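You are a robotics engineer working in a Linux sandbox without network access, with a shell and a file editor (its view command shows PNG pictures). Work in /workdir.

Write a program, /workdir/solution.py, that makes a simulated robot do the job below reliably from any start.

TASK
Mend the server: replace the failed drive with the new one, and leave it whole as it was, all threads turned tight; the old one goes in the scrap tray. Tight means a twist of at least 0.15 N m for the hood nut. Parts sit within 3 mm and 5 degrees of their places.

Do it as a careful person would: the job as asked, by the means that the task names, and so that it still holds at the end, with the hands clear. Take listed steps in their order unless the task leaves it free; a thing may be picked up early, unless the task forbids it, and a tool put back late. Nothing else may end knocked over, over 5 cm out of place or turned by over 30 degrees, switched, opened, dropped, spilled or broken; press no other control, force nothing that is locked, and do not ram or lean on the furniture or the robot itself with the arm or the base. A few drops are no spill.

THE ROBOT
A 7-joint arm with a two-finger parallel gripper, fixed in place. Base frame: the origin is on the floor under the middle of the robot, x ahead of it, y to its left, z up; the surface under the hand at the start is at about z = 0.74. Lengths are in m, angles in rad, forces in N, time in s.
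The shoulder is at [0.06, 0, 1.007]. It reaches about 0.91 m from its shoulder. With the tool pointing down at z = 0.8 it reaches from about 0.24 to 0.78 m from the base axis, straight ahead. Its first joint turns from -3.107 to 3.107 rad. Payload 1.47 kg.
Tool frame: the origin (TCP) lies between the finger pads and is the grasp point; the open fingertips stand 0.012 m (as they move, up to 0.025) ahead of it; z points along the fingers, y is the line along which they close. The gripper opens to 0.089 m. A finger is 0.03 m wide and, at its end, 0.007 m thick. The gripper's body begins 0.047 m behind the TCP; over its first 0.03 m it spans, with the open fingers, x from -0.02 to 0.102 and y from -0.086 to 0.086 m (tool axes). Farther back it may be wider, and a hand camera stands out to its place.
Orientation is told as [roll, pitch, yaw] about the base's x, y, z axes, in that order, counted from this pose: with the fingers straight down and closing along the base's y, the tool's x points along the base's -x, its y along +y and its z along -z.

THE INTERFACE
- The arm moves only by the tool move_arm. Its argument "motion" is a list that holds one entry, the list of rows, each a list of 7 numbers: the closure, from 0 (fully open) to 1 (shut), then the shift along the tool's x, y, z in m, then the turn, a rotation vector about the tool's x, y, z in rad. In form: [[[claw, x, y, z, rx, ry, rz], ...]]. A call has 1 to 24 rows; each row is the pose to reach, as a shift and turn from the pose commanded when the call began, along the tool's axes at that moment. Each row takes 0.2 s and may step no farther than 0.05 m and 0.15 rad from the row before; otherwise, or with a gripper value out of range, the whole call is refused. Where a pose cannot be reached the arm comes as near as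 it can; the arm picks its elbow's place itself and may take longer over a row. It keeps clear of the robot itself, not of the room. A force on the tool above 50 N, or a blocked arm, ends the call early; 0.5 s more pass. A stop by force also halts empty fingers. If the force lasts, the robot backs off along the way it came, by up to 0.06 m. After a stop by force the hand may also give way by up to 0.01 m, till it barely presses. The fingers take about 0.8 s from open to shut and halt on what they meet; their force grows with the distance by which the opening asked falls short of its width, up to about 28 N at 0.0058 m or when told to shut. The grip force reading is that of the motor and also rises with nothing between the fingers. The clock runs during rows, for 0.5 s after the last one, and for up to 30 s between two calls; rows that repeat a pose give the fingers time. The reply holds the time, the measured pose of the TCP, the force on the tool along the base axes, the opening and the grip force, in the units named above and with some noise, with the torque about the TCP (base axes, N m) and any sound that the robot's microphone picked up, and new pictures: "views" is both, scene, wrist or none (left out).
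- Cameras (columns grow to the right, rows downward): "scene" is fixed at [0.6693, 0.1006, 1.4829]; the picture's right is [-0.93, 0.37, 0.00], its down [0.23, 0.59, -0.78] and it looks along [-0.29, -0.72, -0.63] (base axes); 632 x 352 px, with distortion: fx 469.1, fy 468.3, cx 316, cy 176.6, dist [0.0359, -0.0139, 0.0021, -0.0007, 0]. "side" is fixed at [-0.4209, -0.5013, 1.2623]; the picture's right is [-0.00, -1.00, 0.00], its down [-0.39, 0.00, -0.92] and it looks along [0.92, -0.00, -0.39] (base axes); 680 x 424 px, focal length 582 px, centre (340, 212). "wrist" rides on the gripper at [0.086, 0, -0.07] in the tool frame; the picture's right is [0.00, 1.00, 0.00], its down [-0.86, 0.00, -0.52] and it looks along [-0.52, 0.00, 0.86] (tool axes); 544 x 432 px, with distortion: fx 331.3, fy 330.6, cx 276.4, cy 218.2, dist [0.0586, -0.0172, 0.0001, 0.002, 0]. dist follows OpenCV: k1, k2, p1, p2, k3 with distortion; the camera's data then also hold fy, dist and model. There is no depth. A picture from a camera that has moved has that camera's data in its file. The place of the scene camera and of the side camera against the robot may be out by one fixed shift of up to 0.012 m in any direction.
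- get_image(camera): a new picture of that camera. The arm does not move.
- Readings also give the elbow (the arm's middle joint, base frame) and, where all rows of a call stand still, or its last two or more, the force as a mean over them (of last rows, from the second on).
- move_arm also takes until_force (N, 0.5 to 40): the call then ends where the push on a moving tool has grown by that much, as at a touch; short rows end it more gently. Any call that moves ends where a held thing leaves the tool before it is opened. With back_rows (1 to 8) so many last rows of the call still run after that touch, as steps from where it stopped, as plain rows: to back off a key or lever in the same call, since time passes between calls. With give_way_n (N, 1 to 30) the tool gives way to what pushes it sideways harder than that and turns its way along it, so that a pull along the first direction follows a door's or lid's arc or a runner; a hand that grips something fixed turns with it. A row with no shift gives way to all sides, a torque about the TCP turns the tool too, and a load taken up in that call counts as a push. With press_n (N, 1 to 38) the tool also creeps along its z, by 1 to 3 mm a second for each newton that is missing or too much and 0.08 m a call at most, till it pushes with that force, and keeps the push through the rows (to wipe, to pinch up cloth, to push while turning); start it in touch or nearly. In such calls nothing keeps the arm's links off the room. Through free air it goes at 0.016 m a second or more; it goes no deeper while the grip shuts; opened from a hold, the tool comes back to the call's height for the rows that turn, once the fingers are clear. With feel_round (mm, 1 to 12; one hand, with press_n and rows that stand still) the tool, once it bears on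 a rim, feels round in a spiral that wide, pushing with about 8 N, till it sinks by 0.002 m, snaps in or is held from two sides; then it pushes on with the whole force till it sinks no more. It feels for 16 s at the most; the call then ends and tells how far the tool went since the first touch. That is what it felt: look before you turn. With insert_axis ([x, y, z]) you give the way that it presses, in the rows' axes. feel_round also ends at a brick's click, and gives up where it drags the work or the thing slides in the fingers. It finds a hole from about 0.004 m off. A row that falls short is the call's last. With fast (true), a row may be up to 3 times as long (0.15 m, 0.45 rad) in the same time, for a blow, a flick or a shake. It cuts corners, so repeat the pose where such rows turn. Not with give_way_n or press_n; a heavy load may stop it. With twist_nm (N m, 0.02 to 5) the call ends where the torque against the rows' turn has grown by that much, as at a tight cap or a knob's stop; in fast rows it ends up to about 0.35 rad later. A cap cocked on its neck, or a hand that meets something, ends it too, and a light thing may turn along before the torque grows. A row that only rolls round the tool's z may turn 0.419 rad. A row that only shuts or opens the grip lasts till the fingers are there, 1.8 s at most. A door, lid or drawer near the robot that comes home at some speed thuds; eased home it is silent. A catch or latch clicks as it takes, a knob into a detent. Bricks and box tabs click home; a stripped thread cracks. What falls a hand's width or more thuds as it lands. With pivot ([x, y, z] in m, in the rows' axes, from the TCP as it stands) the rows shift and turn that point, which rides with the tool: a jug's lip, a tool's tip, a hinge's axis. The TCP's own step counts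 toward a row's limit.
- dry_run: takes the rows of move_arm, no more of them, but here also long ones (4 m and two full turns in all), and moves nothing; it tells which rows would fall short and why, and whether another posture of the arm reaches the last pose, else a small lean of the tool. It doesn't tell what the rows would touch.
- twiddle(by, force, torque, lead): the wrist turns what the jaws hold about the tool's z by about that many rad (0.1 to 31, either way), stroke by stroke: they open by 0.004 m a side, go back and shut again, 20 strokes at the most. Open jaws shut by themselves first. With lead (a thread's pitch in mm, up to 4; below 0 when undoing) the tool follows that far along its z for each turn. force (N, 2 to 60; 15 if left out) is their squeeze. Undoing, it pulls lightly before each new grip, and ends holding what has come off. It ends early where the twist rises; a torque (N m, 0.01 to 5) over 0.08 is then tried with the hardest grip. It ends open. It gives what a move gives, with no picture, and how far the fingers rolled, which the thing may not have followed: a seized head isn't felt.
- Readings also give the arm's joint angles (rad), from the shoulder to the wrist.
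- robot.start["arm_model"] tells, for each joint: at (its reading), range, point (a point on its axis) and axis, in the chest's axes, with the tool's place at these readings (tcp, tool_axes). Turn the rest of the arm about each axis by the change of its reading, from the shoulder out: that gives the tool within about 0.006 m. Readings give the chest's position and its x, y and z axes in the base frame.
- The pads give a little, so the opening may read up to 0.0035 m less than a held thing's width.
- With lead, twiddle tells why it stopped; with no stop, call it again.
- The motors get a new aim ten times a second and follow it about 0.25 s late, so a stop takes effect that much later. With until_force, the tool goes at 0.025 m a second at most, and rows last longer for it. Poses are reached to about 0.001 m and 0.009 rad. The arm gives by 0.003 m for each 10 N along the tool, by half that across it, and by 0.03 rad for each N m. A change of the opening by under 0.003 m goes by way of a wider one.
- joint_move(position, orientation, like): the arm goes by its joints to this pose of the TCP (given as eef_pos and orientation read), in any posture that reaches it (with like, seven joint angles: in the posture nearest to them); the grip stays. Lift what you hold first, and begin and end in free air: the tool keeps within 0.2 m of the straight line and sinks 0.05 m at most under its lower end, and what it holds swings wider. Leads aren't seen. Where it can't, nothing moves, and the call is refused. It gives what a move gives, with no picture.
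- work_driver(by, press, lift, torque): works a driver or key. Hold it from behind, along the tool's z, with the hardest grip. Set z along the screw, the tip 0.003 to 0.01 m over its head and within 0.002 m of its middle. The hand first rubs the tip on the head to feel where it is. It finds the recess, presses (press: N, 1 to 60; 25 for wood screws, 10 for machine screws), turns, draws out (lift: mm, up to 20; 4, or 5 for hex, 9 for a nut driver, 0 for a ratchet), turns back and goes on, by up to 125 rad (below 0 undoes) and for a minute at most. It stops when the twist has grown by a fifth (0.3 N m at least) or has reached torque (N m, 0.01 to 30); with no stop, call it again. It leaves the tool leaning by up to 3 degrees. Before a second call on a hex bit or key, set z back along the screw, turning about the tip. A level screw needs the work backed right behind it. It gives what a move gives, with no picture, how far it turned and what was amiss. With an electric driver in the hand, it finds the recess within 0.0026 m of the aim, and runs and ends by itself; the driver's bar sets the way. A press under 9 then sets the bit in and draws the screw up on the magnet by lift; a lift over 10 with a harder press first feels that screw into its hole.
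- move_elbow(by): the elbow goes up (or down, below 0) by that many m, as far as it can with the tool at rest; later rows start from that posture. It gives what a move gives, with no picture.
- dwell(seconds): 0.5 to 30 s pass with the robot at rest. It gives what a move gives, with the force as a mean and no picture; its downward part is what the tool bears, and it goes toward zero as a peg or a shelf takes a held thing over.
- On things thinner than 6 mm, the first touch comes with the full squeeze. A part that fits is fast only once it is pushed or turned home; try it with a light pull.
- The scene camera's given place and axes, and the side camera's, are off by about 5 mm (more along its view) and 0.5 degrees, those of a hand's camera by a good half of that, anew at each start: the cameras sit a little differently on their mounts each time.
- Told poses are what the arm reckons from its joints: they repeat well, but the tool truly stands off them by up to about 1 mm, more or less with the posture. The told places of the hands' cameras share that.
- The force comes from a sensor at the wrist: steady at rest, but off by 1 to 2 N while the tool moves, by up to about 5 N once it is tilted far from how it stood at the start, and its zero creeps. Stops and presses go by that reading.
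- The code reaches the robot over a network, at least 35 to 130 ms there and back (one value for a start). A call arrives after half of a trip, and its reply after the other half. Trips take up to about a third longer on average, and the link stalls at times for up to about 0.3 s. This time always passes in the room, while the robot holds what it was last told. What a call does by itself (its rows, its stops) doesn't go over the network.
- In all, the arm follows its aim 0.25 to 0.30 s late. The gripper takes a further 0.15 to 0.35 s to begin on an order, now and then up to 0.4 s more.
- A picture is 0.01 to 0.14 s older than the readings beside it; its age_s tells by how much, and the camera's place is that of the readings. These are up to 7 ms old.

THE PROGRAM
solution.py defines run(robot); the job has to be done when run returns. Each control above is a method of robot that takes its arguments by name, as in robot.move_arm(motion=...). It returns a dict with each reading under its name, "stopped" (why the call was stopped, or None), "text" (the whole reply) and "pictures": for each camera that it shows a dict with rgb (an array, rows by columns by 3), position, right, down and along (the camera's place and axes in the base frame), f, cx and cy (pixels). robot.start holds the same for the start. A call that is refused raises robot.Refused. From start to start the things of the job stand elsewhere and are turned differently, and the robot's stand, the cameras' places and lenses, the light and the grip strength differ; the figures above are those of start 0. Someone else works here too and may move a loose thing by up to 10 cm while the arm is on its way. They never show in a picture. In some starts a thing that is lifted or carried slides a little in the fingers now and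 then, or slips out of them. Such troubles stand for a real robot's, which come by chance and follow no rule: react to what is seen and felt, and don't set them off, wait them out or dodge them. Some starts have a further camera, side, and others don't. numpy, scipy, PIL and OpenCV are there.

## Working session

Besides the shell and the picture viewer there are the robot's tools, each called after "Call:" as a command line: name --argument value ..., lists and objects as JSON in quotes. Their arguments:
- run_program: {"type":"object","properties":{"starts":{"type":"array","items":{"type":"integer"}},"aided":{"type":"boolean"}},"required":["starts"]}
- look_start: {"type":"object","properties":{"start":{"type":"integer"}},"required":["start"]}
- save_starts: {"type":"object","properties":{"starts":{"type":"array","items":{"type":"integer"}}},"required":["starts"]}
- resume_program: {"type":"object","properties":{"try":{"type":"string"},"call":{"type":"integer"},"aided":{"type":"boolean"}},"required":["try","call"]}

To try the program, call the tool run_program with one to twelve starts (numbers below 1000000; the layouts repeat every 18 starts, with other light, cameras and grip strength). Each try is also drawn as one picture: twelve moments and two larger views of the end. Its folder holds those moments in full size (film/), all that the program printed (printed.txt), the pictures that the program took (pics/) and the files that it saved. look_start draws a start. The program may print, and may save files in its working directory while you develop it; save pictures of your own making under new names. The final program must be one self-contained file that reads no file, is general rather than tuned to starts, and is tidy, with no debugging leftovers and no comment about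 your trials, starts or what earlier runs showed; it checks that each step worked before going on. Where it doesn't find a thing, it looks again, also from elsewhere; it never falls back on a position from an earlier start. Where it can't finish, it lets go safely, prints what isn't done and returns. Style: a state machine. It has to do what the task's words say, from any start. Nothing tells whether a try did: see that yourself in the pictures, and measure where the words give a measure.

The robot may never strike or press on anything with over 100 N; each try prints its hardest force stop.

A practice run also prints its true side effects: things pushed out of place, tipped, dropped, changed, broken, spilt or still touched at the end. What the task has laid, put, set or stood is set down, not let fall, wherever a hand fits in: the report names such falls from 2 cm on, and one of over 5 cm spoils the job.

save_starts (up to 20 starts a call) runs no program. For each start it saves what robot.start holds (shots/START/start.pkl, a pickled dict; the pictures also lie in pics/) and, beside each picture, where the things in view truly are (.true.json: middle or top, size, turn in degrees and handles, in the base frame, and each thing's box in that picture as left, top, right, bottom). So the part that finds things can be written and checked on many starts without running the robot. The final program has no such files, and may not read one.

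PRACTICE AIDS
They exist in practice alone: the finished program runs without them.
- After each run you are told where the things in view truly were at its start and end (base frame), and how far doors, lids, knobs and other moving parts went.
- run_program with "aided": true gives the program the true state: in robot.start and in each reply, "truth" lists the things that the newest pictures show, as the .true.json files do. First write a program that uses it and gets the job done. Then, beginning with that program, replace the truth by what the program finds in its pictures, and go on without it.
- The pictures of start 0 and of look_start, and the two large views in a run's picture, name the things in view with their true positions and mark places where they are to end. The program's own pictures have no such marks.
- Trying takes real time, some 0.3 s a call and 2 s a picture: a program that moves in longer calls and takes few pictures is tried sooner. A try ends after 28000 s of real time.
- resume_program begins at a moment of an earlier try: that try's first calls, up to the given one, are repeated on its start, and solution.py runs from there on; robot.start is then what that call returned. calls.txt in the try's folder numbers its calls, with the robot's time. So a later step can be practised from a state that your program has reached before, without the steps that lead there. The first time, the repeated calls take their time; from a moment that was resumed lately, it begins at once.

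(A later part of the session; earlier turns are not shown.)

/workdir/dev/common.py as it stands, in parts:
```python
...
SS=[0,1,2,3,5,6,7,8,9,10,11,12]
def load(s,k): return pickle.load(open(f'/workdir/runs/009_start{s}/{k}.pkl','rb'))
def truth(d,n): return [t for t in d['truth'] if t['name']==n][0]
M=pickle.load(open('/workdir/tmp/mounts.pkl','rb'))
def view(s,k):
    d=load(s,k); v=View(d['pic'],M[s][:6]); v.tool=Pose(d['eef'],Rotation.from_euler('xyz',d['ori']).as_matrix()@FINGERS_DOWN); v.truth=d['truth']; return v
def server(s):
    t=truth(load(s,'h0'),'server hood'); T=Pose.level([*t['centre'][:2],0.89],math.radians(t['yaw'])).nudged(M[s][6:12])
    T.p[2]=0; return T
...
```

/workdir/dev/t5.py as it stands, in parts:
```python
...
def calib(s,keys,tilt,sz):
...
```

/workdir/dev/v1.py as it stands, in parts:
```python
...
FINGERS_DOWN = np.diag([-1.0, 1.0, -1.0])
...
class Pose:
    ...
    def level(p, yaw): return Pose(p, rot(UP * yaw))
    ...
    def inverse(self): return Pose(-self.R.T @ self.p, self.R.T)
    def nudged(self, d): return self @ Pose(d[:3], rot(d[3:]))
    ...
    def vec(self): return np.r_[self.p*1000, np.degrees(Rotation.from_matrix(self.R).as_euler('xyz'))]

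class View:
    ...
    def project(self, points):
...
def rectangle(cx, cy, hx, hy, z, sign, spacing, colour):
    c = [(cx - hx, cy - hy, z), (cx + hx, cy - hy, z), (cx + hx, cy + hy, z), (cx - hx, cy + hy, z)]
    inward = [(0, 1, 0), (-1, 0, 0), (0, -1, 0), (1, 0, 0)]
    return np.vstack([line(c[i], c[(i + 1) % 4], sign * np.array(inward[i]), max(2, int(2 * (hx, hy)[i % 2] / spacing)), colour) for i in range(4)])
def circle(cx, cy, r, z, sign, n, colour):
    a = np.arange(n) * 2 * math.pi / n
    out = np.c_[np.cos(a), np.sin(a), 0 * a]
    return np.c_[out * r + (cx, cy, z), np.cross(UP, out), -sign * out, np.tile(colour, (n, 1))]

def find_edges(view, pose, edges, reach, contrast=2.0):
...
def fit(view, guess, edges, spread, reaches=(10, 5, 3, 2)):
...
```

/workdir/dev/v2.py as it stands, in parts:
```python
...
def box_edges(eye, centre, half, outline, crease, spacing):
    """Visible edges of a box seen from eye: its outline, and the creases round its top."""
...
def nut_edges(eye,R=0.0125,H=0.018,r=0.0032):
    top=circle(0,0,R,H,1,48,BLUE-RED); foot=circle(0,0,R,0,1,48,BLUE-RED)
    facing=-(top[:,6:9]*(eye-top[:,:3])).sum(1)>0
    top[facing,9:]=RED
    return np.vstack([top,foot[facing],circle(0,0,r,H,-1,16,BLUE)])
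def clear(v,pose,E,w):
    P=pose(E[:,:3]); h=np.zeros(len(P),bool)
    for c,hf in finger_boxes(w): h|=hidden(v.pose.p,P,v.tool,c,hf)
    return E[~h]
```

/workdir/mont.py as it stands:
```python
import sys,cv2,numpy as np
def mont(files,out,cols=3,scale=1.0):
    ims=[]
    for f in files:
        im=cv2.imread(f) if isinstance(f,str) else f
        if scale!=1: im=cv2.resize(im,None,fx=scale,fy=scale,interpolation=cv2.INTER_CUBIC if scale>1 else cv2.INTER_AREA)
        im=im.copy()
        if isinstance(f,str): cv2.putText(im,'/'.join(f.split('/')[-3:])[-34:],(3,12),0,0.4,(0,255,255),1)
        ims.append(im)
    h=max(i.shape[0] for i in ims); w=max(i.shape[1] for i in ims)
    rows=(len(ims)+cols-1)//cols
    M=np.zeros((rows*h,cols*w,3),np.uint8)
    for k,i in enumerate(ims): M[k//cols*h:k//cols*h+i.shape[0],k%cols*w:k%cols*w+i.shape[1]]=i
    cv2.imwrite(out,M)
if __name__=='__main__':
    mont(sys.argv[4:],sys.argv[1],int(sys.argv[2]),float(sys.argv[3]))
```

```bash
cd /workdir && cat > dev/t6.py <<'E'
from common import *; from v2 import *
HOOD=rectangle(0,0,0.082,0.052,0,1,0.004,BLUE)
def exact(s):
    c=np.array(truth(load(s,'h0'),'server hood')['centre'][:2]); g=0.05/2**.5
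    c=np.round((c-[.3,-.3])/g)*g+[.3,-.3]; return Pose.level([*c,.89],math.radians(-135))
for s in SS:
    T=exact(s)
    v=view(s,'n3'); G=v.tool@Pose([0,0,0.027],FINGERS_DOWN); E=clear(v,G,nut_edges(G.inverse()(v.pose.p)),0.025); E=E[E[:,2]>0.01]
    P,q=fit(v,G,E,[.003,.003,.0,0,0,0],(10,6,3,2)); y=(G.inverse()@P).p[1]
    o=[]
    for k in ['h0','h1','h2','h3','n0','n1']:
        v=view(s,k); H=clear(v,T,HOOD,{'n0':.04,'n1':.04}.get(k,.089)); p=fit(v,T,H,[.003,.003,.003,.01,.01,.01],(6,3,2))[0]
        true_tool=T@p.inverse()@v.tool
        e=true_tool([0,y,0])-v.tool.p
        o.append('%s %s %s'%(k,(T.R.T@e*1e3).round(1),np.degrees(T.R.T@Rotation.from_matrix(true_tool.R@v.tool.R.T).as_rotvec()).round(1)))
    print(s,'y%.1f'%(y*1e3),*o)
print([ (k,load(11,k)['pic']['f'],load(11,k)['pic']['cx'],load(11,k)['pic']['age_s']) for k in ['h0','h1','h2']])
for s in [1,11]:
  for k in ['h0','h1','h2','h3','n0','n1']:
    v=view(s,k); print(k,(v.tool.inverse()@v.told).vec)
E
python dev/t6.py; head -12 runs/009_start11/printed.txt | cut -c1-150; head -14 runs/009_start11/calls.txt | cut -c1-200
```

```text
0 y0.6 h0 [-0.3  1.4 -0.8] [-0.1 -0.1 -0.1] h1 [-0.4  1.3 -0.4] [ 0.1 -0.1 -0.1] h2 [ 0.   0.3 -0.5] [ 0.   0.2 -0.1] h3 [ 0.3  0.8 -0.4] [-0.1 -0.  -0.1] n0 [-0.   1.1  0.1] [ 0.  -0.1 -0.1] n1 [ 0.1  0.8 -0.7] [-0.  -0.1 -0.1]
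1 y1.8 h0 [ 0.5  0.9 -0.2] [ 0.  -0.  -0.1] h1 [-0.8  2.2 -0.1] [0.3 0.  0. ] h2 [-0.9 -0.5  0.1] [-0.2  0.  -0. ] h3 [0.1 1.  0.1] [-0.  -0.2  0. ] n0 [0.2 1.1 0.2] [-0.1 -0.2 -0.1] n1 [0.2 0.9 0.2] [-0.  -0.1 -0.1]
2 y-0.8 h0 [-0.2  0.3 -1.5] [-0.  -0.1  0.4] h1 [ 0.9 -0.2 -0.6] [-0.2  0.2  0.4] h2 [ 0.4  1.  -0.6] [0.  0.  0.4] h3 [ 0.1 -0.5 -0.7] [0.2 0.1 0.4] n0 [ 0.  -0.2 -0.6] [0.1 0.2 0.3] n1 [-0.1 -0.4 -0.5] [0.1 0.2 0.3]
3 y-0.5 h0 [ 0.3 -0.2 -1.1] [ 0. -0. -0.] h1 [ 0.8 -0.7 -0.1] [ 0.1 -0.1  0. ] h2 [ 0.6  0.5 -0.7] [-0.1 -0.1  0. ] h3 [ 0.1 -0.6 -0.6] [ 0.  -0.1  0. ] n0 [-0.2 -0.  -0.5] [-0.  -0.1 -0. ] n1 [ 0.1 -0.3 -0.6] [ 0.  -0.1 -0.1]
5 y0.1 h0 [ 0.5  0.5 -1.4] [-0.1  0.1  0.7] h1 [-1.   0.5 -0.3] [-0.1 -0.2  0.8] h2 [-0.8 -0.7 -1. ] [0.4 0.2 0.6] h3 [ 0.1 -0.1 -0.4] [0.1 0.3 0.6] n0 [-0.   0.2 -0.7] [-0.1  0.4  0.6] n1 [-0.2  0.5 -0.5] [0.  0.2 0.7]
6 y-1.0 h0 [ 0.3  0.  -0.5] [-0.1  0.1 -0.1] h1 [ 1.1 -1.4 -0.3] [ 0.1  0.  -0.2] h2 [ 0.9  0.8 -0.6] [-0.  -0.  -0.2] h3 [-0.3 -0.6 -0.2] [ 0.1 -0.1 -0.2] n0 [-0.  -0.5 -0.1] [ 0.  -0.1 -0.2] n1 [-0.1 -0.5 -0.3] [ 0.1 -0.  -0.3]
7 y-0.6 h0 [ 0.3  0.7 -0.2] [-0.  -0.   0.5] h1 [ 0.6  0.  -0.2] [-0.1  0.   0.6] h2 [0.6 1.1 0.2] [-0.   0.1  0.6] h3 [ 0.3  0.3 -0.1] [0.1 0.2 0.6] n0 [ 0.   0.4 -0.3] [-0.   0.2  0.6] n1 [ 0.3  0.3 -0.5] [-0.   0.2  0.5]
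8 y-0.3 h0 [-0.6  0.2 -0.3] [ 0.   0.1 -0.7] h1 [ 0.1 -0.6  0.3] [ 0.2 -0.  -0.6] h2 [-0.3  0.9 -0.3] [-0.2 -0.1 -0.6] h3 [-0.7  0.1 -0.1] [ 0.  -0.2 -0.6] n0 [-0.7  0.4 -0.1] [ 0.  -0.2 -0.6] n1 [-1.   0.2 -0.3] [-0.  -0.2 -0.7]
9 y-0.4 h0 [-0.2  1.5 -1.4] [-0.1  0.   0.3] h1 [-0.1  0.9 -0.4] [-0.1  0.   0.3] h2 [-0.3  1.3 -0.4] [0.  0.1 0.3] h3 [-0.1  0.9 -0.2] [0.1 0.2 0.3] n0 [-0.4  0.8  0. ] [0.1 0.1 0.3] n1 [-0.4  0.7 -0.5] [0.1 0.1 0.3]
10 y1.2 h0 [ 0.6  0.8 -0.9] [-0. -0.  0.] h1 [-0.5  1.5 -0.3] [ 0.2 -0.   0.1] h2 [-0.4 -0.2 -0.4] [-0.2  0.1  0.1] h3 [ 0.2  0.3 -0.4] [ 0.1 -0.1  0.1] n0 [ 0.2  0.6 -0.4] [-0.2 -0.1  0.1] n1 [ 0.4  0.6 -0.5] [-0.  -0.   0.1]
11 y1.6 h0 [-0.3 -0.6 -0.5] [ 0.  -0.  -0.1] h1 [-1.4  0.6  0.2] [0.2 0.2 0. ] h2 [-2.  -1.8 -0.8] [-0.2 -0.1 -0.1] h3 [-0.5 -0.8  0.1] [ 0.2 -0.1  0. ] n0 [-0.6 -0.9 -0.6] [ 0.1  0.1 -0.1] n1 [-0.7 -0.3 -0.2] [-0.  -0.  -0.1]
12 y0.0 h0 [-0.5  0.7 -0.5] [-0.1 -0.  -0.7] h1 [-0.1  0.  -0.3] [ 0.2 -0.3 -0.7] h2 [ 0.8  0.3 -0.6] [ 0.   0.2 -0.7] h3 [-0.4  0.2 -0.4] [-0.1 -0.3 -0.8] n0 [-0.4  0.4 -0.1] [-0.  -0.3 -0.8] n1 [-0.4  0.7 -0.4] [-0.  -0.4 -0.8]
[('h0', 331.3, 276.4, 0.116), ('h1', 331.3, 276.4, 0.125), ('h2', 331.3, 276.4, 0.121)]
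h0 [ 86.07   1.15 -70.37 -31.14   0.08  90.09]
h1 [ 85.91  -0.12 -70.1  -31.18  -0.01  90.15]
h2 [ 87.04   0.07 -70.   -31.07   0.02  90.02]
h3 [ 85.77   1.36 -70.2  -31.12   0.08  90.17]
n0 [ 85.77   0.76 -70.07 -31.14   0.11  90.05]
n1 [ 86.13   0.83 -69.77 -31.16   0.1   90.03]
h0 [ 86.85   0.69 -69.54 -31.18  -0.    89.91]
h1 [ 85.56   0.7  -69.83 -31.17  -0.13  89.95]
h2 [ 86.9   -0.58 -70.27 -31.15   0.01  89.95]
h3 [ 86.9    0.76 -69.85 -31.28  -0.09  90.  ]
n0 [ 86.69   0.83 -70.02 -31.18  -0.04  89.93]
n1 [ 86.69   0.69 -69.62 -31.22  -0.02  89.93]
jm 2.9 [0.4645, -0.3924, 1.109] [0.003, 0.448, 2.356] F [0.1, 0.2, 0.2] M [-0.01, 0.01, -0.02] w 0.0888 0.1 
 6.0 [0.5118, -0.4408, 1.0002] [0.0, 0.002, -2.353] F [0.1, -0.1, 0.2] M [0.02, 0.03, 0.0] w 0.0888 0.1 
 11.3 [0.512, -0.4411, 1.0003] [-0.003, -0.002, 0.782] F [0.3, -0.2, 0.5] M [0.02, 0.04, 0.0] w 0.0888 0.0 
 14.4 [0.5119, -0.4411, 1.0001] [0.002, 0.004, 2.356] F [0.1, 0.0, 0.0] M [0.0, 0.02, 0.0] w 0.0888 0.3 
 16.0 [0.4696, -0.4833, 0.9601] [0.004, 0.002, 2.356] F [0.1, 0.0, 0.1] M [0.01, 0.02, 0.0] w 0.04 0.0 
 18.4 [0.4694, -0.4833, 0.9167] [0.004, 0.002, 2.356] F [-0.1, 0.1, 0.2] M [-0.01, 0.0, 0.0] w 0.04 0.0 
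tw 85.4 [0.4695, -0.485, 0.919] [-0.016, -0.007, -1.136] F [0.21, -0.09, -0.07] M [0.01, 0.04, 0.01] w 0.038 0.1 fingers rolled: -15.359; strokes: 6
tw 161.7 [0.469, -0.484, 0.9215] [-0.009, -0.012, -1.138] F [0.26, -0.13, -0.1] M [0.02, 0.06, 0.0] w 0.038 0.0 fingers rolled: -15.708; strokes: 6
tw 207.8 [0.4692, -0.4839, 0.9279] [0.002, -0.016, -1.135] F [0.3, -0.1, -0.3] M [0.02, 0.06, 0.0] w 0.0252 27.8 fingers rolled: -9.425; strokes: 4; s
lift nut 209.5 [0.4691, -0.4839, 0.968] [0.002, -0.016, -1.135] F [0.4, -0.1, -0.2] M [0.02, 0.07, 0.01] w 0.0252 28.0 
 214.1 [0.4697, -0.4831, 0.9703] [0.002, -0.003, 2.358] F [0.5, -0.2, -0.4] M [0.02, 0.09, -0.01] w 0.0252 28.1 
   CH n2 hood nut [0.47, -0.482, 0.953] -134.0 1
1 2.9 s joint_move
2 3.0 s get_image
3 6.0 s move_arm
4 6.1 s get_image
5 11.3 s move_arm
6 11.3 s get_image
7 14.4 s move_arm
8 14.4 s get_image
9 16.0 s move_arm
10 16.0 s get_image
11 18.4 s move_arm
12 18.4 s get_image
13 85.4 s twiddle
14 161.7 s twiddle
```

```bash
cd /workdir && cat > dev/t7.py <<'E'
from common import *; from v2 import *
for s in [1,11,6]:
  F=server(s)
  for k in ['h0','h1','h2','h3','n0','n1','n3','g0','g3','o0','o1','o2','t0','t2','d0','d5','k0']:
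    v=view(s,k); e=v.told.p-v.tool([0.086,0,-0.07])
    print(s,k,'server axes',(F.R.T@e*1e3).round(1),'tool axes',(v.tool.R.T@e*1e3).round(1),(v.tool.inverse()@v.told).vec[3:])
for s in range(18):
    st=pickle.load(open(f'shots/{s}/start.pkl','rb')); v=View(st['pictures']['wrist']); T=Pose(st['eef_pos'],Rotation.from_euler('xyz',st['orientation']).as_matrix()@FINGERS_DOWN)
    print(s,(T.inverse()@v.told).vec,v.K[0],v.dist)
E
python dev/t7.py
```

```text
1 h0 server axes [ 1.1 -0.1  0.4] tool axes [ 0.1  1.1 -0.4] [-31.14   0.08  90.09]
1 h1 server axes [ 0.1 -0.1  0.1] tool axes [-0.1 -0.1 -0.1] [-31.18  -0.01  90.15]
1 h2 server axes [ 1.  -0.1  0. ] tool axes [ 1.   0.1 -0. ] [-31.07   0.02  90.02]
1 h3 server axes [ 1.4 -0.2  0.2] tool axes [-0.2  1.4 -0.2] [-31.12   0.08  90.17]
1 n0 server axes [ 0.8 -0.2  0.1] tool axes [-0.2  0.8 -0.1] [-31.14   0.11  90.05]
1 n1 server axes [ 0.8  0.1 -0.2] tool axes [0.1 0.8 0.2] [-31.16   0.1   90.03]
1 n3 server axes [ 1.  -0.2 -0.1] tool axes [-0.2  1.   0.1] [-31.14   0.14  90.1 ]
1 g0 server axes [ 1.5 -0.4 -0.5] tool axes [1.5 0.4 0.5] [-31.07   0.07  90.  ]
1 g3 server axes [ 1.1 -0.5  0.1] tool axes [ 1.1  0.5 -0.1] [-30.97   0.06  90.18]
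1 o0 server axes [ 0.8 -0.  -0. ] tool axes [-0.   0.8 -0. ] [-31.17   0.14  90.13]
1 o1 server axes [ 0.4 -0.   0.2] tool axes [-0.4 -0.  -0.2] [-31.26  -0.06  90.06]
1 o2 server axes [-0.1 -1.2 -1.6] tool axes [ 0.9 -1.2  1.4] [-31.29  -0.11  90.  ]
1 t0 server axes [ 1.2 -1.   1.7] tool axes [-0.2  1.2 -2. ] [-30.96   0.15  89.99]
1 t2 server axes [ 1.4 -0.6 -0.1] tool axes [-0.4  1.4 -0.4] [-31.21   0.04  89.97]
1 d0 server axes [ 0.7 -0.2  0.2] tool axes [-0.1  0.7 -0.3] [-31.15   0.14  89.98]
1 d5 server axes [-0.  -0.7 -1.5] tool axes [-1.2 -0.   1.1] [-31.27   0.03  89.98]
1 k0 server axes [ 1.3 -0.3 -0. ] tool axes [1.3 0.3 0. ] [-31.15   0.02  89.97]
11 h0 server axes [ 0.7  1.  -0. ] tool axes [0.8 0.7 0.5] [-31.18  -0.    89.91]
11 h1 server axes [ 0.4  0.7 -0.2] tool axes [-0.4  0.7  0.2] [-31.17  -0.13  89.95]
11 h2 server axes [0.9 0.6 0.3] tool axes [ 0.9 -0.6 -0.3] [-31.15   0.01  89.95]
11 h3 server axes [ 0.8  0.9 -0.1] tool axes [0.9 0.8 0.1] [-31.28  -0.09  90.  ]
11 n0 server axes [0.8 0.7 0. ] tool axes [ 0.7  0.8 -0. ] [-31.18  -0.04  89.93]
11 n1 server axes [ 0.7  0.7 -0.4] tool axes [0.7 0.7 0.4] [-31.22  -0.02  89.93]
11 n3 server axes [ 0.6  1.  -0. ] tool axes [1.  0.6 0. ] [-31.22   0.02  89.88]
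11 g0 server axes [0.8 1.  0.1] tool axes [ 0.8 -1.  -0.1] [-31.1    0.07  89.9 ]
11 g3 server axes [ 1.   0.5 -0.1] tool axes [ 1.  -0.5  0.1] [-31.14   0.07  89.9 ]
11 o0 server axes [0.8 0.7 0. ] tool axes [0.7 0.8 0.2] [-31.21  -0.01  90.04]
11 o1 server axes [0.2 0.5 0.2] tool axes [-0.2  0.5 -0.2] [-31.05  -0.11  89.85]
11 o2 server axes [0.5 0.5 0.1] tool axes [-0.5  0.5  0.2] [-31.11   0.02  89.93]
11 t0 server axes [0.6 1.1 0.4] tool axes [1.2 0.6 0.2] [-31.2   -0.04  89.91]
11 t2 server axes [0.8 1.1 0.5] tool axes [1.1 0.8 0.5] [-31.17  -0.06  89.99]
11 d0 server axes [0.8 1.  0.2] tool axes [1.  0.8 0.1] [-31.18  -0.    89.95]
11 d5 server axes [0.7 0.7 0.1] tool axes [0.7 0.7 0.1] [-31.18  -0.03  89.97]
11 k0 server axes [0.8 0.7 0.1] tool axes [ 0.8 -0.7 -0.1] [-31.1    0.03  89.96]
6 h0 server axes [-0.9  0.7  0.4] tool axes [ 0.8 -0.9 -0. ] [-31.09   0.07  90.03]
6 h1 server axes [-1.3  0.4  0. ] tool axes [ 1.3  0.4 -0. ] [-31.18   0.07  90.03]
6 h2 server axes [-0.7  0.3  0.5] tool axes [-0.7 -0.3 -0.5] [-31.14  -0.03  89.95]
6 h3 server axes [-0.8  0.8  0.1] tool axes [ 0.8 -0.8 -0.1] [-31.1    0.07  90.01]
6 n0 server axes [-1.3  0.8  0.1] tool axes [ 0.8 -1.3 -0.1] [-31.12   0.04  89.95]
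6 n1 server axes [-0.8  0.9  0.3] tool axes [ 0.9 -0.8 -0.3] [-31.1    0.02  90.02]
6 n3 server axes [-1.   0.8  0.4] tool axes [ 0.8 -1.  -0.4] [-31.05   0.04  89.98]
6 g0 server axes [-0.4  0.5  0.1] tool axes [-0.4 -0.5 -0.1] [-31.1   -0.11  89.99]
6 g3 server axes [-0.9  0.3  0.3] tool axes [-0.9 -0.3 -0.3] [-31.09  -0.05  90.05]
6 o0 server axes [-0.8  0.6 -0.2] tool axes [ 0.5 -0.8  0.4] [-31.16   0.06  90.02]
6 o1 server axes [-1.6  0.2  0. ] tool axes [ 1.6  0.2 -0. ] [-31.1    0.04  89.89]
6 o2 server axes [-1.1  0.5  0.2] tool axes [ 0.9  0.5 -0.7] [-31.16   0.08  90.05]
6 t0 server axes [-0.3  0.3  0.3] tool axes [ 0.4 -0.3 -0.1] [-31.03   0.1   90.09]
6 t2 server axes [-1.3  0.5  0.2] tool axes [ 0.5 -1.3  0.3] [-31.1   -0.11  89.92]
6 d0 server axes [-0.3  1.   0.3] tool axes [ 1.  -0.3  0. ] [-31.02   0.12  90.04]
6 d5 server axes [-0.8  0.8  0.1] tool axes [ 0.7 -0.8  0.2] [-31.11   0.06  90.03]
6 k0 server axes [-0.7  0.4  0.3] tool axes [-0.7 -0.4 -0.3] [-31.12  -0.05  89.98]
0 [ 86.7    0.2  -70.   -31.08   0.    90.02] [331.3   0.  276.4] [ 0.06 -0.02  0.    0.    0.  ]
1 [ 87.1   -0.4  -70.2  -31.06  -0.02  90.1 ] [331.3   0.  276.4] [ 0.06 -0.02  0.    0.    0.  ]
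2 [ 85.76   1.   -70.17 -31.05  -0.04  90.05] [331.3   0.  276.4] [ 0.06 -0.02  0.    0.    0.  ]
3 [ 85.7    0.7  -69.9  -31.25   0.03  90.  ] [331.3   0.  276.4] [ 0.06 -0.02  0.    0.    0.  ]
4 [ 85.6    0.   -70.2  -31.13  -0.01  89.98] [331.3   0.  276.4] [ 0.06 -0.02  0.    0.    0.  ]
5 [ 86.4   -0.7  -69.8  -31.14   0.03  90.  ] [331.3   0.  276.4] [ 0.06 -0.02  0.    0.    0.  ]
6 [ 85.2    0.3  -70.5  -31.17  -0.05  89.99] [331.3   0.  276.4] [ 0.06 -0.02  0.    0.    0.  ]
7 [ 86.16   0.8  -70.27 -31.    -0.    90.13] [331.3   0.  276.4] [ 0.06 -0.02  0.    0.    0.  ]
8 [ 87.5    0.94 -69.4  -31.18   0.03  89.98] [331.3   0.  276.4] [ 0.06 -0.02  0.    0.    0.  ]
9 [ 86.9    0.8  -70.2  -31.16   0.    90.03] [331.3   0.  276.4] [ 0.06 -0.02  0.    0.    0.  ]
10 [ 87.4   -0.6  -70.   -31.04   0.06  90.11] [331.3   0.  276.4] [ 0.06 -0.02  0.    0.    0.  ]
11 [ 86.2   -1.11 -70.3  -31.12   0.09  89.91] [331.3   0.  276.4] [ 0.06 -0.02  0.    0.    0.  ]
12 [ 85.6   -0.16 -70.1  -31.21   0.06  89.97] [331.3   0.  276.4] [ 0.06 -0.02  0.    0.    0.  ]
13 [ 86.4   -0.8  -70.2  -31.18   0.01  90.05] [331.3   0.  276.4] [ 0.06 -0.02  0.    0.    0.  ]
14 [ 86.8    0.57 -70.4  -31.01  -0.03  90.05] [331.3   0.  276.4] [ 0.06 -0.02  0.    0.    0.  ]
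15 [ 85.4    0.   -69.9  -31.16   0.05  90.02] [331.3   0.  276.4] [ 0.06 -0.02  0.    0.    0.  ]
16 [ 86.94   1.2  -70.03 -31.22   0.02  90.06] [331.3   0.  276.4] [ 0.06 -0.02  0.    0.    0.  ]
17 [ 86.86   0.3  -70.17 -31.1   -0.04  90.06] [331.3   0.  276.4] [ 0.06 -0.02  0.    0.    0.  ]
```

```bash
cd /workdir && python - <<'E'
import re
s=open('dev/common.py').read()
s=s.replace("v.truth=d['truth']; return v","""v.truth=d['truth']
    v.tool=Pose(d['eef'],v.told.R@CAM.R.T); v.told=v.tool@CAM; v.pose=v.told.nudged(M[s][:6]); return v""")
s=s.replace("def view(","CAM=Pose([0.0863,0,-0.07],Rotation.from_euler('xyz',[-31.14,0,90],degrees=True).as_matrix())\ndef view(")
open('dev/common.py','w').write(s)
E
cat >> dev/t5.py <<'E'
N={}
for s in SS:
    x,r,T=calib(s,['h0','h1','h2','h3','n0','n1'],.003,.0005)
    t=truth(load(s,'h0'),'server hood'); T0=Pose.level([*t['centre'][:2],0.89],math.radians(t['yaw'])); D=T0.inverse()@T
    N[s]=np.r_[x[:6],D.p,0,0,D.yaw]
pickle.dump(N,open('/workdir/tmp/mounts.pkl','wb'))
E
python dev/t5.py; python dev/t6.py | head -12
```

```text
0 [ 1.4 -0.7  0.8] t[0. 0.] z0.0 yaw0.20 r0.09 nut[-0.8 -0.1] | [ 1.4 -0.6  0.7] t[ 0.07 -0.09] z0.0 yaw0.09 r0.09 nut[-0.7 -0.2] | [ 1.4 -1.8  1.6] t[-0.03 -0.08] z-1.0 yaw0.12 r0.07 nut[-2.2 -0.2] | [ 1.4 -2.7  2.3] t[-0.12 -0.05] z-1.7 yaw0.26 r0.09 nut[-3.4 -0.1] |
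1 [ 0.2  1.  -0.8] t[0. 0.] z0.0 yaw-0.50 r0.13 nut[-1.2 -0.1] | [ 0.2  1.  -0.8] t[-0.13  0.06] z0.0 yaw-0.51 r0.11 nut[-1.3 -0.1] | [ 0.2  1.1 -0.9] t[-0.11  0.05] z0.1 yaw-0.52 r0.11 nut[-1.1 -0.1] | [-0.1 -0.  -0.1] t[-0.17  0.04] z-0.8 yaw0.08 r0.17 nut[-2.4  0.3] |
2 [-1.6 -3.  -3.8] t[0. 0.] z0.0 yaw-0.09 r0.09 nut[-0.  -0.2] | [-1.6 -3.  -3.8] t[-0.04 -0.09] z0.0 yaw-0.18 r0.08 nut[-0.1 -0.2] | [-1.6 -2.5 -4.2] t[ 0.01 -0.1 ] z0.5 yaw-0.18 r0.08 nut[ 0.7 -0.2] | [-1.8 -3.2 -3.5] t[-0.13 -0.07] z0.0 yaw0.23 r0.11 nut[-0.3  0. ] |
3 [-2.9  1.  -3.3] t[0. 0.] z0.0 yaw0.29 r0.09 nut[-0.6  0.1] | [-2.9  1.  -3.3] t[0.04 0.04] z0.0 yaw0.33 r0.09 nut[-0.6  0.1] | [-2.9  1.3 -3.5] t[0.07 0.04] z0.2 yaw0.33 r0.08 nut[-0.2  0.2] | [-2.9  2.  -4. ] t[ 0.09 -0.01] z0.8 yaw-0.12 r0.10 nut[ 0.6 -0.2] |
5 [ 0.5 -0.5  0.6] t[0. 0.] z0.0 yaw-0.13 r0.10 nut[1.3 0.1] | [ 0.5 -0.5  0.6] t[0.01 0.07] z0.0 yaw-0.04 r0.11 nut[1.3 0.2] | [ 0.5 -1.3  1.2] t[-0.05  0.09] z-0.7 yaw0.02 r0.10 nut[0.3 0.3] | [ 0.3 -1.9  1.6] t[-0.08  0.02] z-1.2 yaw0.06 r0.12 nut[-0.5  0.2] |
6 [ 1.8 -1.   0.5] t[0. 0.] z0.0 yaw-0.06 r0.08 nut[ 0.7 -0.1] | [ 1.8 -1.   0.5] t[ 0.   -0.02] z0.0 yaw-0.09 r0.08 nut[ 0.7 -0.1] | [ 1.8 -1.   0.5] t[-0.   -0.02] z-0.0 yaw-0.08 r0.08 nut[ 0.6 -0.1] | [ 1.7 -1.5  0.8] t[-0.02 -0.04] z-0.5 yaw0.01 r0.10 nut[-0.  -0.1] |
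7 [1.5 0.2 4.3] t[0. 0.] z0.0 yaw-0.36 r0.07 nut[0.2 0.1] | [1.5 0.1 4.4] t[-0.07 -0.07] z0.0 yaw-0.45 r0.07 nut[0.1 0.1] | [1.5 0.8 3.9] t[-0.02 -0.08] z0.6 yaw-0.45 r0.07 nut[0.8 0. ] | [1.3 1.  3.8] t[-0.02 -0.04] z0.8 yaw0.13 r0.10 nut[1.1 0.5] |
8 [-0.5  3.4  8.8] t[0. 0.] z0.0 yaw0.43 r0.07 nut[ 1.  -0.1] | [-0.5  3.4  8.8] t[-0.03  0.01] z0.0 yaw0.44 r0.07 nut[ 1.  -0.1] | [-0.5  3.9  8.5] t[0.02 0.01] z0.4 yaw0.44 r0.07 nut[ 1.6 -0.1] | [-0.2  3.2  8.7] t[ 0.03 -0.03] z-0.0 yaw0.09 r0.09 nut[ 0.9 -0.2] |
9 [ 1.  -2.3  2.9] t[0. 0.] z0.0 yaw0.04 r0.07 nut[-1.1 -0.1] | [ 1.  -2.3  2.9] t[ 0.05 -0.06] z0.0 yaw-0.04 r0.07 nut[-1.1 -0.1] | [ 1.  -2.4  3. ] t[ 0.05 -0.06] z-0.1 yaw-0.04 r0.07 nut[-1.2 -0.1] | [ 1.2 -1.8  2.5] t[ 0.12 -0.03] z0.3 yaw-0.04 r0.10 nut[-0.4 -0. ] |
10 [ 3.6 -1.5  4.1] t[0. 0.] z0.0 yaw-0.50 r0.08 nut[-1.8  0. ] | [ 3.6 -1.5  4.1] t[-0.03  0.  ] z0.0 yaw-0.50 r0.08 nut[-1.8  0. ] | [ 3.6 -1.5  4.1] t[-0.03  0.  ] z-0.0 yaw-0.50 r0.08 nut[-1.9  0. ] | [ 3.2 -1.4  4.1] t[-0.04 -0.01] z0.1 yaw-0.00 r0.10 nut[-1.7  0.2] |
11 [ 0.  -1.4  2.2] t[0. 0.] z0.0 yaw0.13 r0.11 nut[0.8 0.8] | [ 0.  -1.4  2.2] t[0.13 0.01] z0.0 yaw0.13 r0.10 nut[0.8 0.8] | [-0.  -0.5  1.5] t[0.2  0.01] z0.7 yaw0.13 r0.09 nut[1.9 0.8] | [-0.1 -1.6  2.3] t[ 0.09 -0.15] z-0.2 yaw-0.30 r0.14 nut[0.6 0.3] |
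12 [-0.   2.3 -4.4] t[0. 0.] z0.0 yaw0.10 r0.10 nut[1.3 0.2] | [-0.   2.3 -4.4] t[0.03 0.03] z0.0 yaw0.12 r0.10 nut[1.3 0.2] | [-0.   1.6 -3.8] t[-0.01  0.03] z-0.6 yaw0.12 r0.09 nut[0.4 0.2] | [-0.3  1.6 -4. ] t[-0.02 -0.02] z-0.6 yaw-0.09 r0.10 nut[ 0.5 -0.1] |
0 y-0.0 h0 [-0.4  0.7  0.5] [-0.1 -0.1 -0.2] h1 [0.1 0.2 0.5] [ 0.  -0.  -0.2] h2 [0.2 0.2 0.9] [ 0.1  0.1 -0.2] h3 [0.2 0.1 0.7] [ 0.1  0.1 -0.2] n0 [ 0.4 -0.   0.8] [ 0.1 -0.  -0.2] n1 [0.1 0.3 0.7] [-0.  -0.  -0.2]
1 y0.2 h0 [-0.   0.5 -0.1] [ 0.   0.  -0.1] h1 [-0.1  0.6 -0. ] [ 0.1  0.1 -0. ] h2 [-0.3  0.6 -0.1] [-0.1 -0.  -0.1] h3 [0.1 0.3 0.2] [ 0. -0.  0.] n0 [-0.1  0.3  0.2] [-0.  -0.  -0.1] n1 [ 0.   0.4 -0.1] [ 0.   0.  -0.1]
2 y0.0 h0 [-0.4  0.2 -1.3] [ 0.  -0.  -0.2] h1 [ 0.3  0.4 -0.3] [-0.1  0.2 -0.2] h2 [-0.1  0.3 -0.2] [-0.1  0.  -0.2] h3 [-0.1 -0.4 -0.3] [ 0.2 -0.  -0.2] n0 [ 0.4 -0.6 -0.5] [ 0.1  0.1 -0.3] n1 [-0.3 -0.3 -0.4] [ 0.1  0.  -0.3]
3 y-0.2 h0 [ 0.   0.3 -1.2] [ 0.  -0.   0.1] h1 [ 0.1  0.2 -0.7] [-0.  -0.1  0.1] h2 [ 0.   0.5 -0.6] [-0.  -0.   0.1] h3 [-0.2  0.3 -0.6] [-0.  -0.   0.1] n0 [-0.1  0.4 -0.7] [-0.1  0.1  0.1] n1 [-0.2  0.2 -0.5] [0. 0. 0.]
5 y0.1 h0 [ 0.2  0.4 -0.1] [-0.   0.1  0. ] h1 [-0.3  0.2  0.7] [ 0.1 -0.   0.2] h2 [-0.5 -0.3  0.3] [ 0.2 -0.  -0.1] h3 [-0.2 -0.2  0.4] [ 0.2 -0.  -0. ] n0 [-0.2  0.   0.4] [ 0.   0.1 -0. ] n1 [-0.3  0.2  0.4] [ 0. -0.  0.]
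6 y-0.1 h0 [ 0.4  0.5 -0. ] [-0.1  0.1  0.1] h1 [ 0.2 -0.   0.1] [ 0.   0.1 -0. ] h2 [-0.1  0.2  0.2] [ 0. -0. -0.] h3 [-0.  -0.1  0.1] [ 0.1 -0.   0. ] n0 [-0.2  0.   0.2] [ 0.  0. -0.] n1 [0.1 0.1 0.1] [ 0.  0. -0.]
7 y0.5 h0 [ 0.1  0.3 -0.7] [-0.   0.  -0.3] h1 [-0.1  0.4 -0.7] [ 0.1  0.  -0.1] h2 [ 0.   0.2 -0.6] [-0.2  0.1 -0.2] h3 [ 0.2 -0.  -0.6] [ 0.1 -0.1 -0.1] n0 [ 0.8  0.1 -0.2] [-0.  -0.  -0.2] n1 [ 0.3 -0.2 -0.8] [ 0.  -0.  -0.2]
8 y-0.2 h0 [-0.4  0.1 -0.5] [ 0.   0.1 -0.1] h1 [-0.5 -0.1 -0.2] [ 0.   0.  -0.1] h2 [-0.8  0.3 -0.1] [ 0.  -0.1 -0.1] h3 [-0.7 -0.2 -0.2] [ 0.1  0.1 -0.1] n0 [-0.4 -0.   0.1] [ 0.   0.1 -0.1] n1 [-0.9  0.  -0.1] [-0.   0.1 -0.1]
9 y-0.0 h0 [-0.2  0.5 -1.4] [-0.1  0.  -0. ] h1 [-0.2  0.1 -0.8] [-0. -0.  0.] h2 [-0.2  0.3 -0.6] [-0.1  0.1  0. ] h3 [-0.3 -0.2 -0.6] [ 0.  0. -0.] n0 [-0.5  0.2  0.1] [ 0.1 -0.1 -0. ] n1 [-0.4 -0.2 -0.2] [ 0.1 -0.1 -0. ]
10 y0.2 h0 [ 0.4  0.4 -0.9] [-0.   0.  -0.1] h1 [ 0.3  0.2 -0.5] [ 0.2 -0.   0. ] h2 [ 0.4  0.4 -0.3] [-0.1  0.1  0. ] h3 [ 0.5 -0.  -0.2] [ 0.1 -0.1  0. ] n0 [ 0.3  0.3 -0.3] [-0.1 -0.   0. ] n1 [ 0.   0.  -0.5] [ 0.   0.  -0.1]
11 y0.3 h0 [-0.5 -0.  -0.7] [ 0.  -0.   0.3] h1 [-0.8  0.3  0.1] [0.  0.1 0.4] h2 [-1.3 -0.4 -0.5] [-0.  -0.   0.2] h3 [-0.7 -0.2  0.1] [0.1 0.1 0.3] n0 [-0.6 -0.4 -0.5] [0.1 0.3 0.3] n1 [-0.8  0.2 -0.4] [-0.   0.2  0.3]
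12 y-0.1 h0 [-0.3  0.8 -0.3] [-0.  -0.1  0.2] h1 [-0.1  0.6 -0.2] [-0.  -0.1  0.1] h2 [ 0.   0.3 -0.2] [0.2 0.  0.1] h3 [-0.2  0.4  0.2] [ 0.1 -0.   0.1] n0 [-0.2  0.5  0.1] [0.1 0.1 0.1] n1 [-0.2  0.6 -0.1] [-0.  -0.1  0.1]
```

```bash
cd /workdir && cat > dev/bundle.py <<'E'
from common import *; from v2 import *
from scipy.optimize import least_squares
def bundle(model,dims,obs,free,reaches=(5,3,2),label=''):
    """obs: list of (group,view,pose,w); free: spreads per group; model(eye,*dims)"""
    names=list(dims); d=np.array([dims[n] for n in names]); groups=sorted({o[0] for o in obs}); X={g:np.zeros(6) for g in groups}
    for reach in reaches:
        data=[]
        for g,v,G,w in obs:
            P=G.nudged(X[g]); eye=P.inverse()(v.pose.p); E=model(eye,*d); dE=[(model(eye,*(d+1e-7*np.eye(len(d))[i]))[:,:3]-E[:,:3])/1e-7 for i in range(len(d))]
            tag=np.c_[E,np.arange(len(E))]; tag=clear(v,P,tag,w)
            if not len(tag): continue
            pts,f,n,_=find_edges(v,P,tag[:,:12],reach)
            idx=[np.flatnonzero((E[:,:3]==p).all(1))[0] for p in pts]
            if len(idx): data.append((g,v,G,pts,np.array(dE)[:,idx],f,n))
        fr=np.flatnonzero(free); d0=d.copy()
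        def res(x):
            out=[]
            for g,v,G,pts,dE,f,n in data:
                xx=np.zeros(6); xx[fr]=x[len(d)+groups.index(g)*len(fr):][:len(fr)]*1e-3
                out.append(((v.project(G.nudged(xx)(pts+np.einsum('i,ijk->jk',x[:len(d)]*1e-3,dE)))-f)*n).sum(1))
            return np.r_[np.concatenate(out),x[len(d):]*1e-3/np.tile(np.array(free)[fr],len(groups))*0.3,x[:len(d)]*0.05]
        x0=np.r_[np.zeros(len(d)),np.concatenate([X[g][fr] for g in groups])*1e3]
        r=least_squares(res,x0,loss='cauchy',f_scale=0.5,max_nfev=12)
        d=d0+r.x[:len(d)]*1e-3
        for i,g in enumerate(groups): X[g][fr]=r.x[len(d)+i*len(fr):][:len(fr)]*1e-3
    print(label,{n:round(float(x*1e3),2) for n,x in zip(names,d)},'med',np.median(abs(r.fun)).round(3),len(r.fun))
    print('  ',[(X[g][fr]*1e3).round(1).tolist() for g in groups])
    return d,X
E
cat > dev/t8.py <<'E'
from bundle import *
def nut(eye,R,H,r,Rf,Hf):
    top=circle(0,0,R,H,1,48,BLUE-RED); foot=circle(0,0,Rf,Hf,1,48,BLUE-RED)
    facing=-(top[:,6:9]*(eye-circle(0,0,0.012,0.018,1,48,RED)[:,:3])).sum(1)>0
    top[facing,9:]=RED
    return np.vstack([top,foot[facing],circle(0,0,r,H,-1,16,BLUE)])
obs=[(s,view(s,k),server(s)@Pose([.06,0,.89]),{'n0':.04,'n1':.04}.get(k,.089)) for s in SS for k in ['h0','h1','h2','h3','n0','n1']]
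bundle(nut,dict(R=.0122,H=.018,r=.003,Rf=.012,Hf=.002),obs,[.002,.002,0,0,0,0],label='nut')
def rim(eye,hx,hy,z):
    return box_edges(eye,(0,0,z-.05),(hx,hy,.05),-RED,GREY,0.006)[lambda E:0] if 0 else np.vstack([l for l in [box_edges(eye,(0,0,z-.05),(hx,hy,.05),-RED,GREY,0.00601)]])
def top_only(E,z): return E[E[:,2]>z]
obs=[(s,view(s,k),server(s),{'o0':.089,'o1':.055}.get(k,.015)) for s in SS for k in ['o0','o1']]
d,X=bundle(lambda e,*a:top_only(rim(e,*a),0.846),dict(hx=.082,hy=.052,z=.848),obs,[.002,.002,0,0,0,.02],label='rim')
S={s:server(s).nudged(X[s]) for s in SS}
obs=[(s,view(s,k),S[s],{'o0':.089,'o1':.055}.get(k,.015)) for s in SS for k in ['o0','o1']]
bundle(lambda e,x,y,r,z:circle(x,y,r,z,1,24,GREY),dict(x=.06,y=0,r=.0068,z=.887),obs,[.0003,.0003,0,0,0,0],label='collar')
for b in [-.0595,-.0305,-.0017,.027]:
    bundle(lambda e,x,y,hx,hy,z:rectangle(x,y,hx,hy,z,1,0.00151,BLUE),dict(x=b,y=-.0163,hx=.005,hy=.0036,z=.884),obs,[.0003,.0003,0,0,0,0],reaches=(3,2),label='tip')
obs=[(s,view(s,k),server(s),{'n2':.025,'g1':.014}.get(k,.0445)) for s in SS for k in ['n2','g0','g1']]
bundle(lambda e,x,y,r,z:circle(x,y,r,z,1,16,GREY),dict(x=.06,y=0,r=.0022,z=.903),obs,[.001,.001,0,0,0,0],reaches=(4,3,2),label='stud tip')
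E
python dev/t8.py
```

```text
nut {'R': 12.72, 'H': 17.92, 'r': 3.19, 'Rf': 12.44, 'Hf': 4.54} med 0.288 5598
   [[-0.2, 0.4], [0.0, 0.2], [0.0, -0.0], [0.1, -0.2], [-0.0, 0.4], [-0.0, 0.1], [0.0, -0.2], [0.0, 0.1], [0.1, -0.1], [0.1, 0.0], [0.0, 0.0], [0.1, 0.2]]
rim {'hx': 81.76, 'hy': 52.29, 'z': 846.38} med 0.185 1878
   [[-0.3, -0.1, 3.0], [0.2, -0.2, 0.8], [0.1, 0.1, 0.6], [0.3, 0.1, -0.3], [0.3, 0.0, 1.0], [-0.2, -0.0, 1.1], [-0.1, -0.2, 0.9], [0.1, -0.2, -1.6], [-0.3, -0.1, 0.3], [-0.1, -0.1, 1.3], [0.7, 0.3, 0.4], [-0.1, -0.1, 0.8]]
collar {'x': 60.19, 'y': 0.06, 'r': 6.65, 'z': 885.85} med 0.268 571
   [[0.0, -0.0], [0.1, 0.1], [-0.2, 0.0], [-0.0, -0.2], [-0.3, 0.1], [0.3, -0.0], [-0.1, 0.1], [0.0, 0.0], [0.2, 0.0], [0.0, -0.1], [-0.5, -0.0], [0.2, 0.0]]
tip {'x': -59.9, 'y': -16.55, 'hx': 4.83, 'hy': 3.32, 'z': 883.79} med 0.202 505
   [[-0.1, 0.3], [-0.1, 0.1], [-0.1, -0.1], [0.2, -0.3], [-0.7, 0.1], [-0.1, -0.1], [0.1, 0.1], [0.1, 0.0], [0.1, -0.2], [0.2, 0.1], [-0.6, -0.1], [0.1, -0.0]]
tip {'x': -30.95, 'y': -16.55, 'hx': 4.85, 'hy': 3.31, 'z': 883.84} med 0.184 509
   [[-0.2, 0.2], [-0.1, 0.1], [-0.1, -0.0], [0.3, -0.3], [-0.4, 0.1], [-0.0, -0.0], [0.2, 0.0], [0.0, -0.0], [0.2, -0.2], [0.2, 0.0], [-0.5, 0.0], [0.1, 0.0]]
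tip {'x': -2.04, 'y': -16.59, 'hx': 4.91, 'hy': 3.33, 'z': 883.65} med 0.161 509
   [[0.1, 0.2], [0.1, 0.1], [-0.0, -0.0], [-0.2, -0.2], [-0.3, 0.0], [0.2, -0.0], [-0.3, 0.1], [-0.1, 0.1], [0.3, -0.1], [0.3, -0.0], [-0.5, 0.0], [0.3, -0.0]]
tip {'x': 26.99, 'y': -16.62, 'hx': 4.89, 'hy': 3.32, 'z': 883.66} med 0.169 509
   [[0.1, 0.1], [0.1, 0.1], [-0.1, -0.0], [-0.1, -0.2], [-0.2, 0.1], [0.2, -0.0], [-0.2, 0.0], [-0.2, 0.1], [0.3, -0.1], [0.2, -0.0], [-0.5, -0.0], [0.2, -0.0]]
stud tip {'x': 59.96, 'y': -0.06, 'r': 1.68, 'z': 902.75} med 0.224 604
   [[0.1, -0.1], [0.1, 0.1], [0.1, -0.0], [-0.0, 0.3], [0.2, -0.0], [0.1, -0.0], [-0.4, -0.2], [0.2, 0.1], [-0.3, -0.2], [-0.2, -0.1], [0.0, -0.3], [0.2, 0.4]]
```

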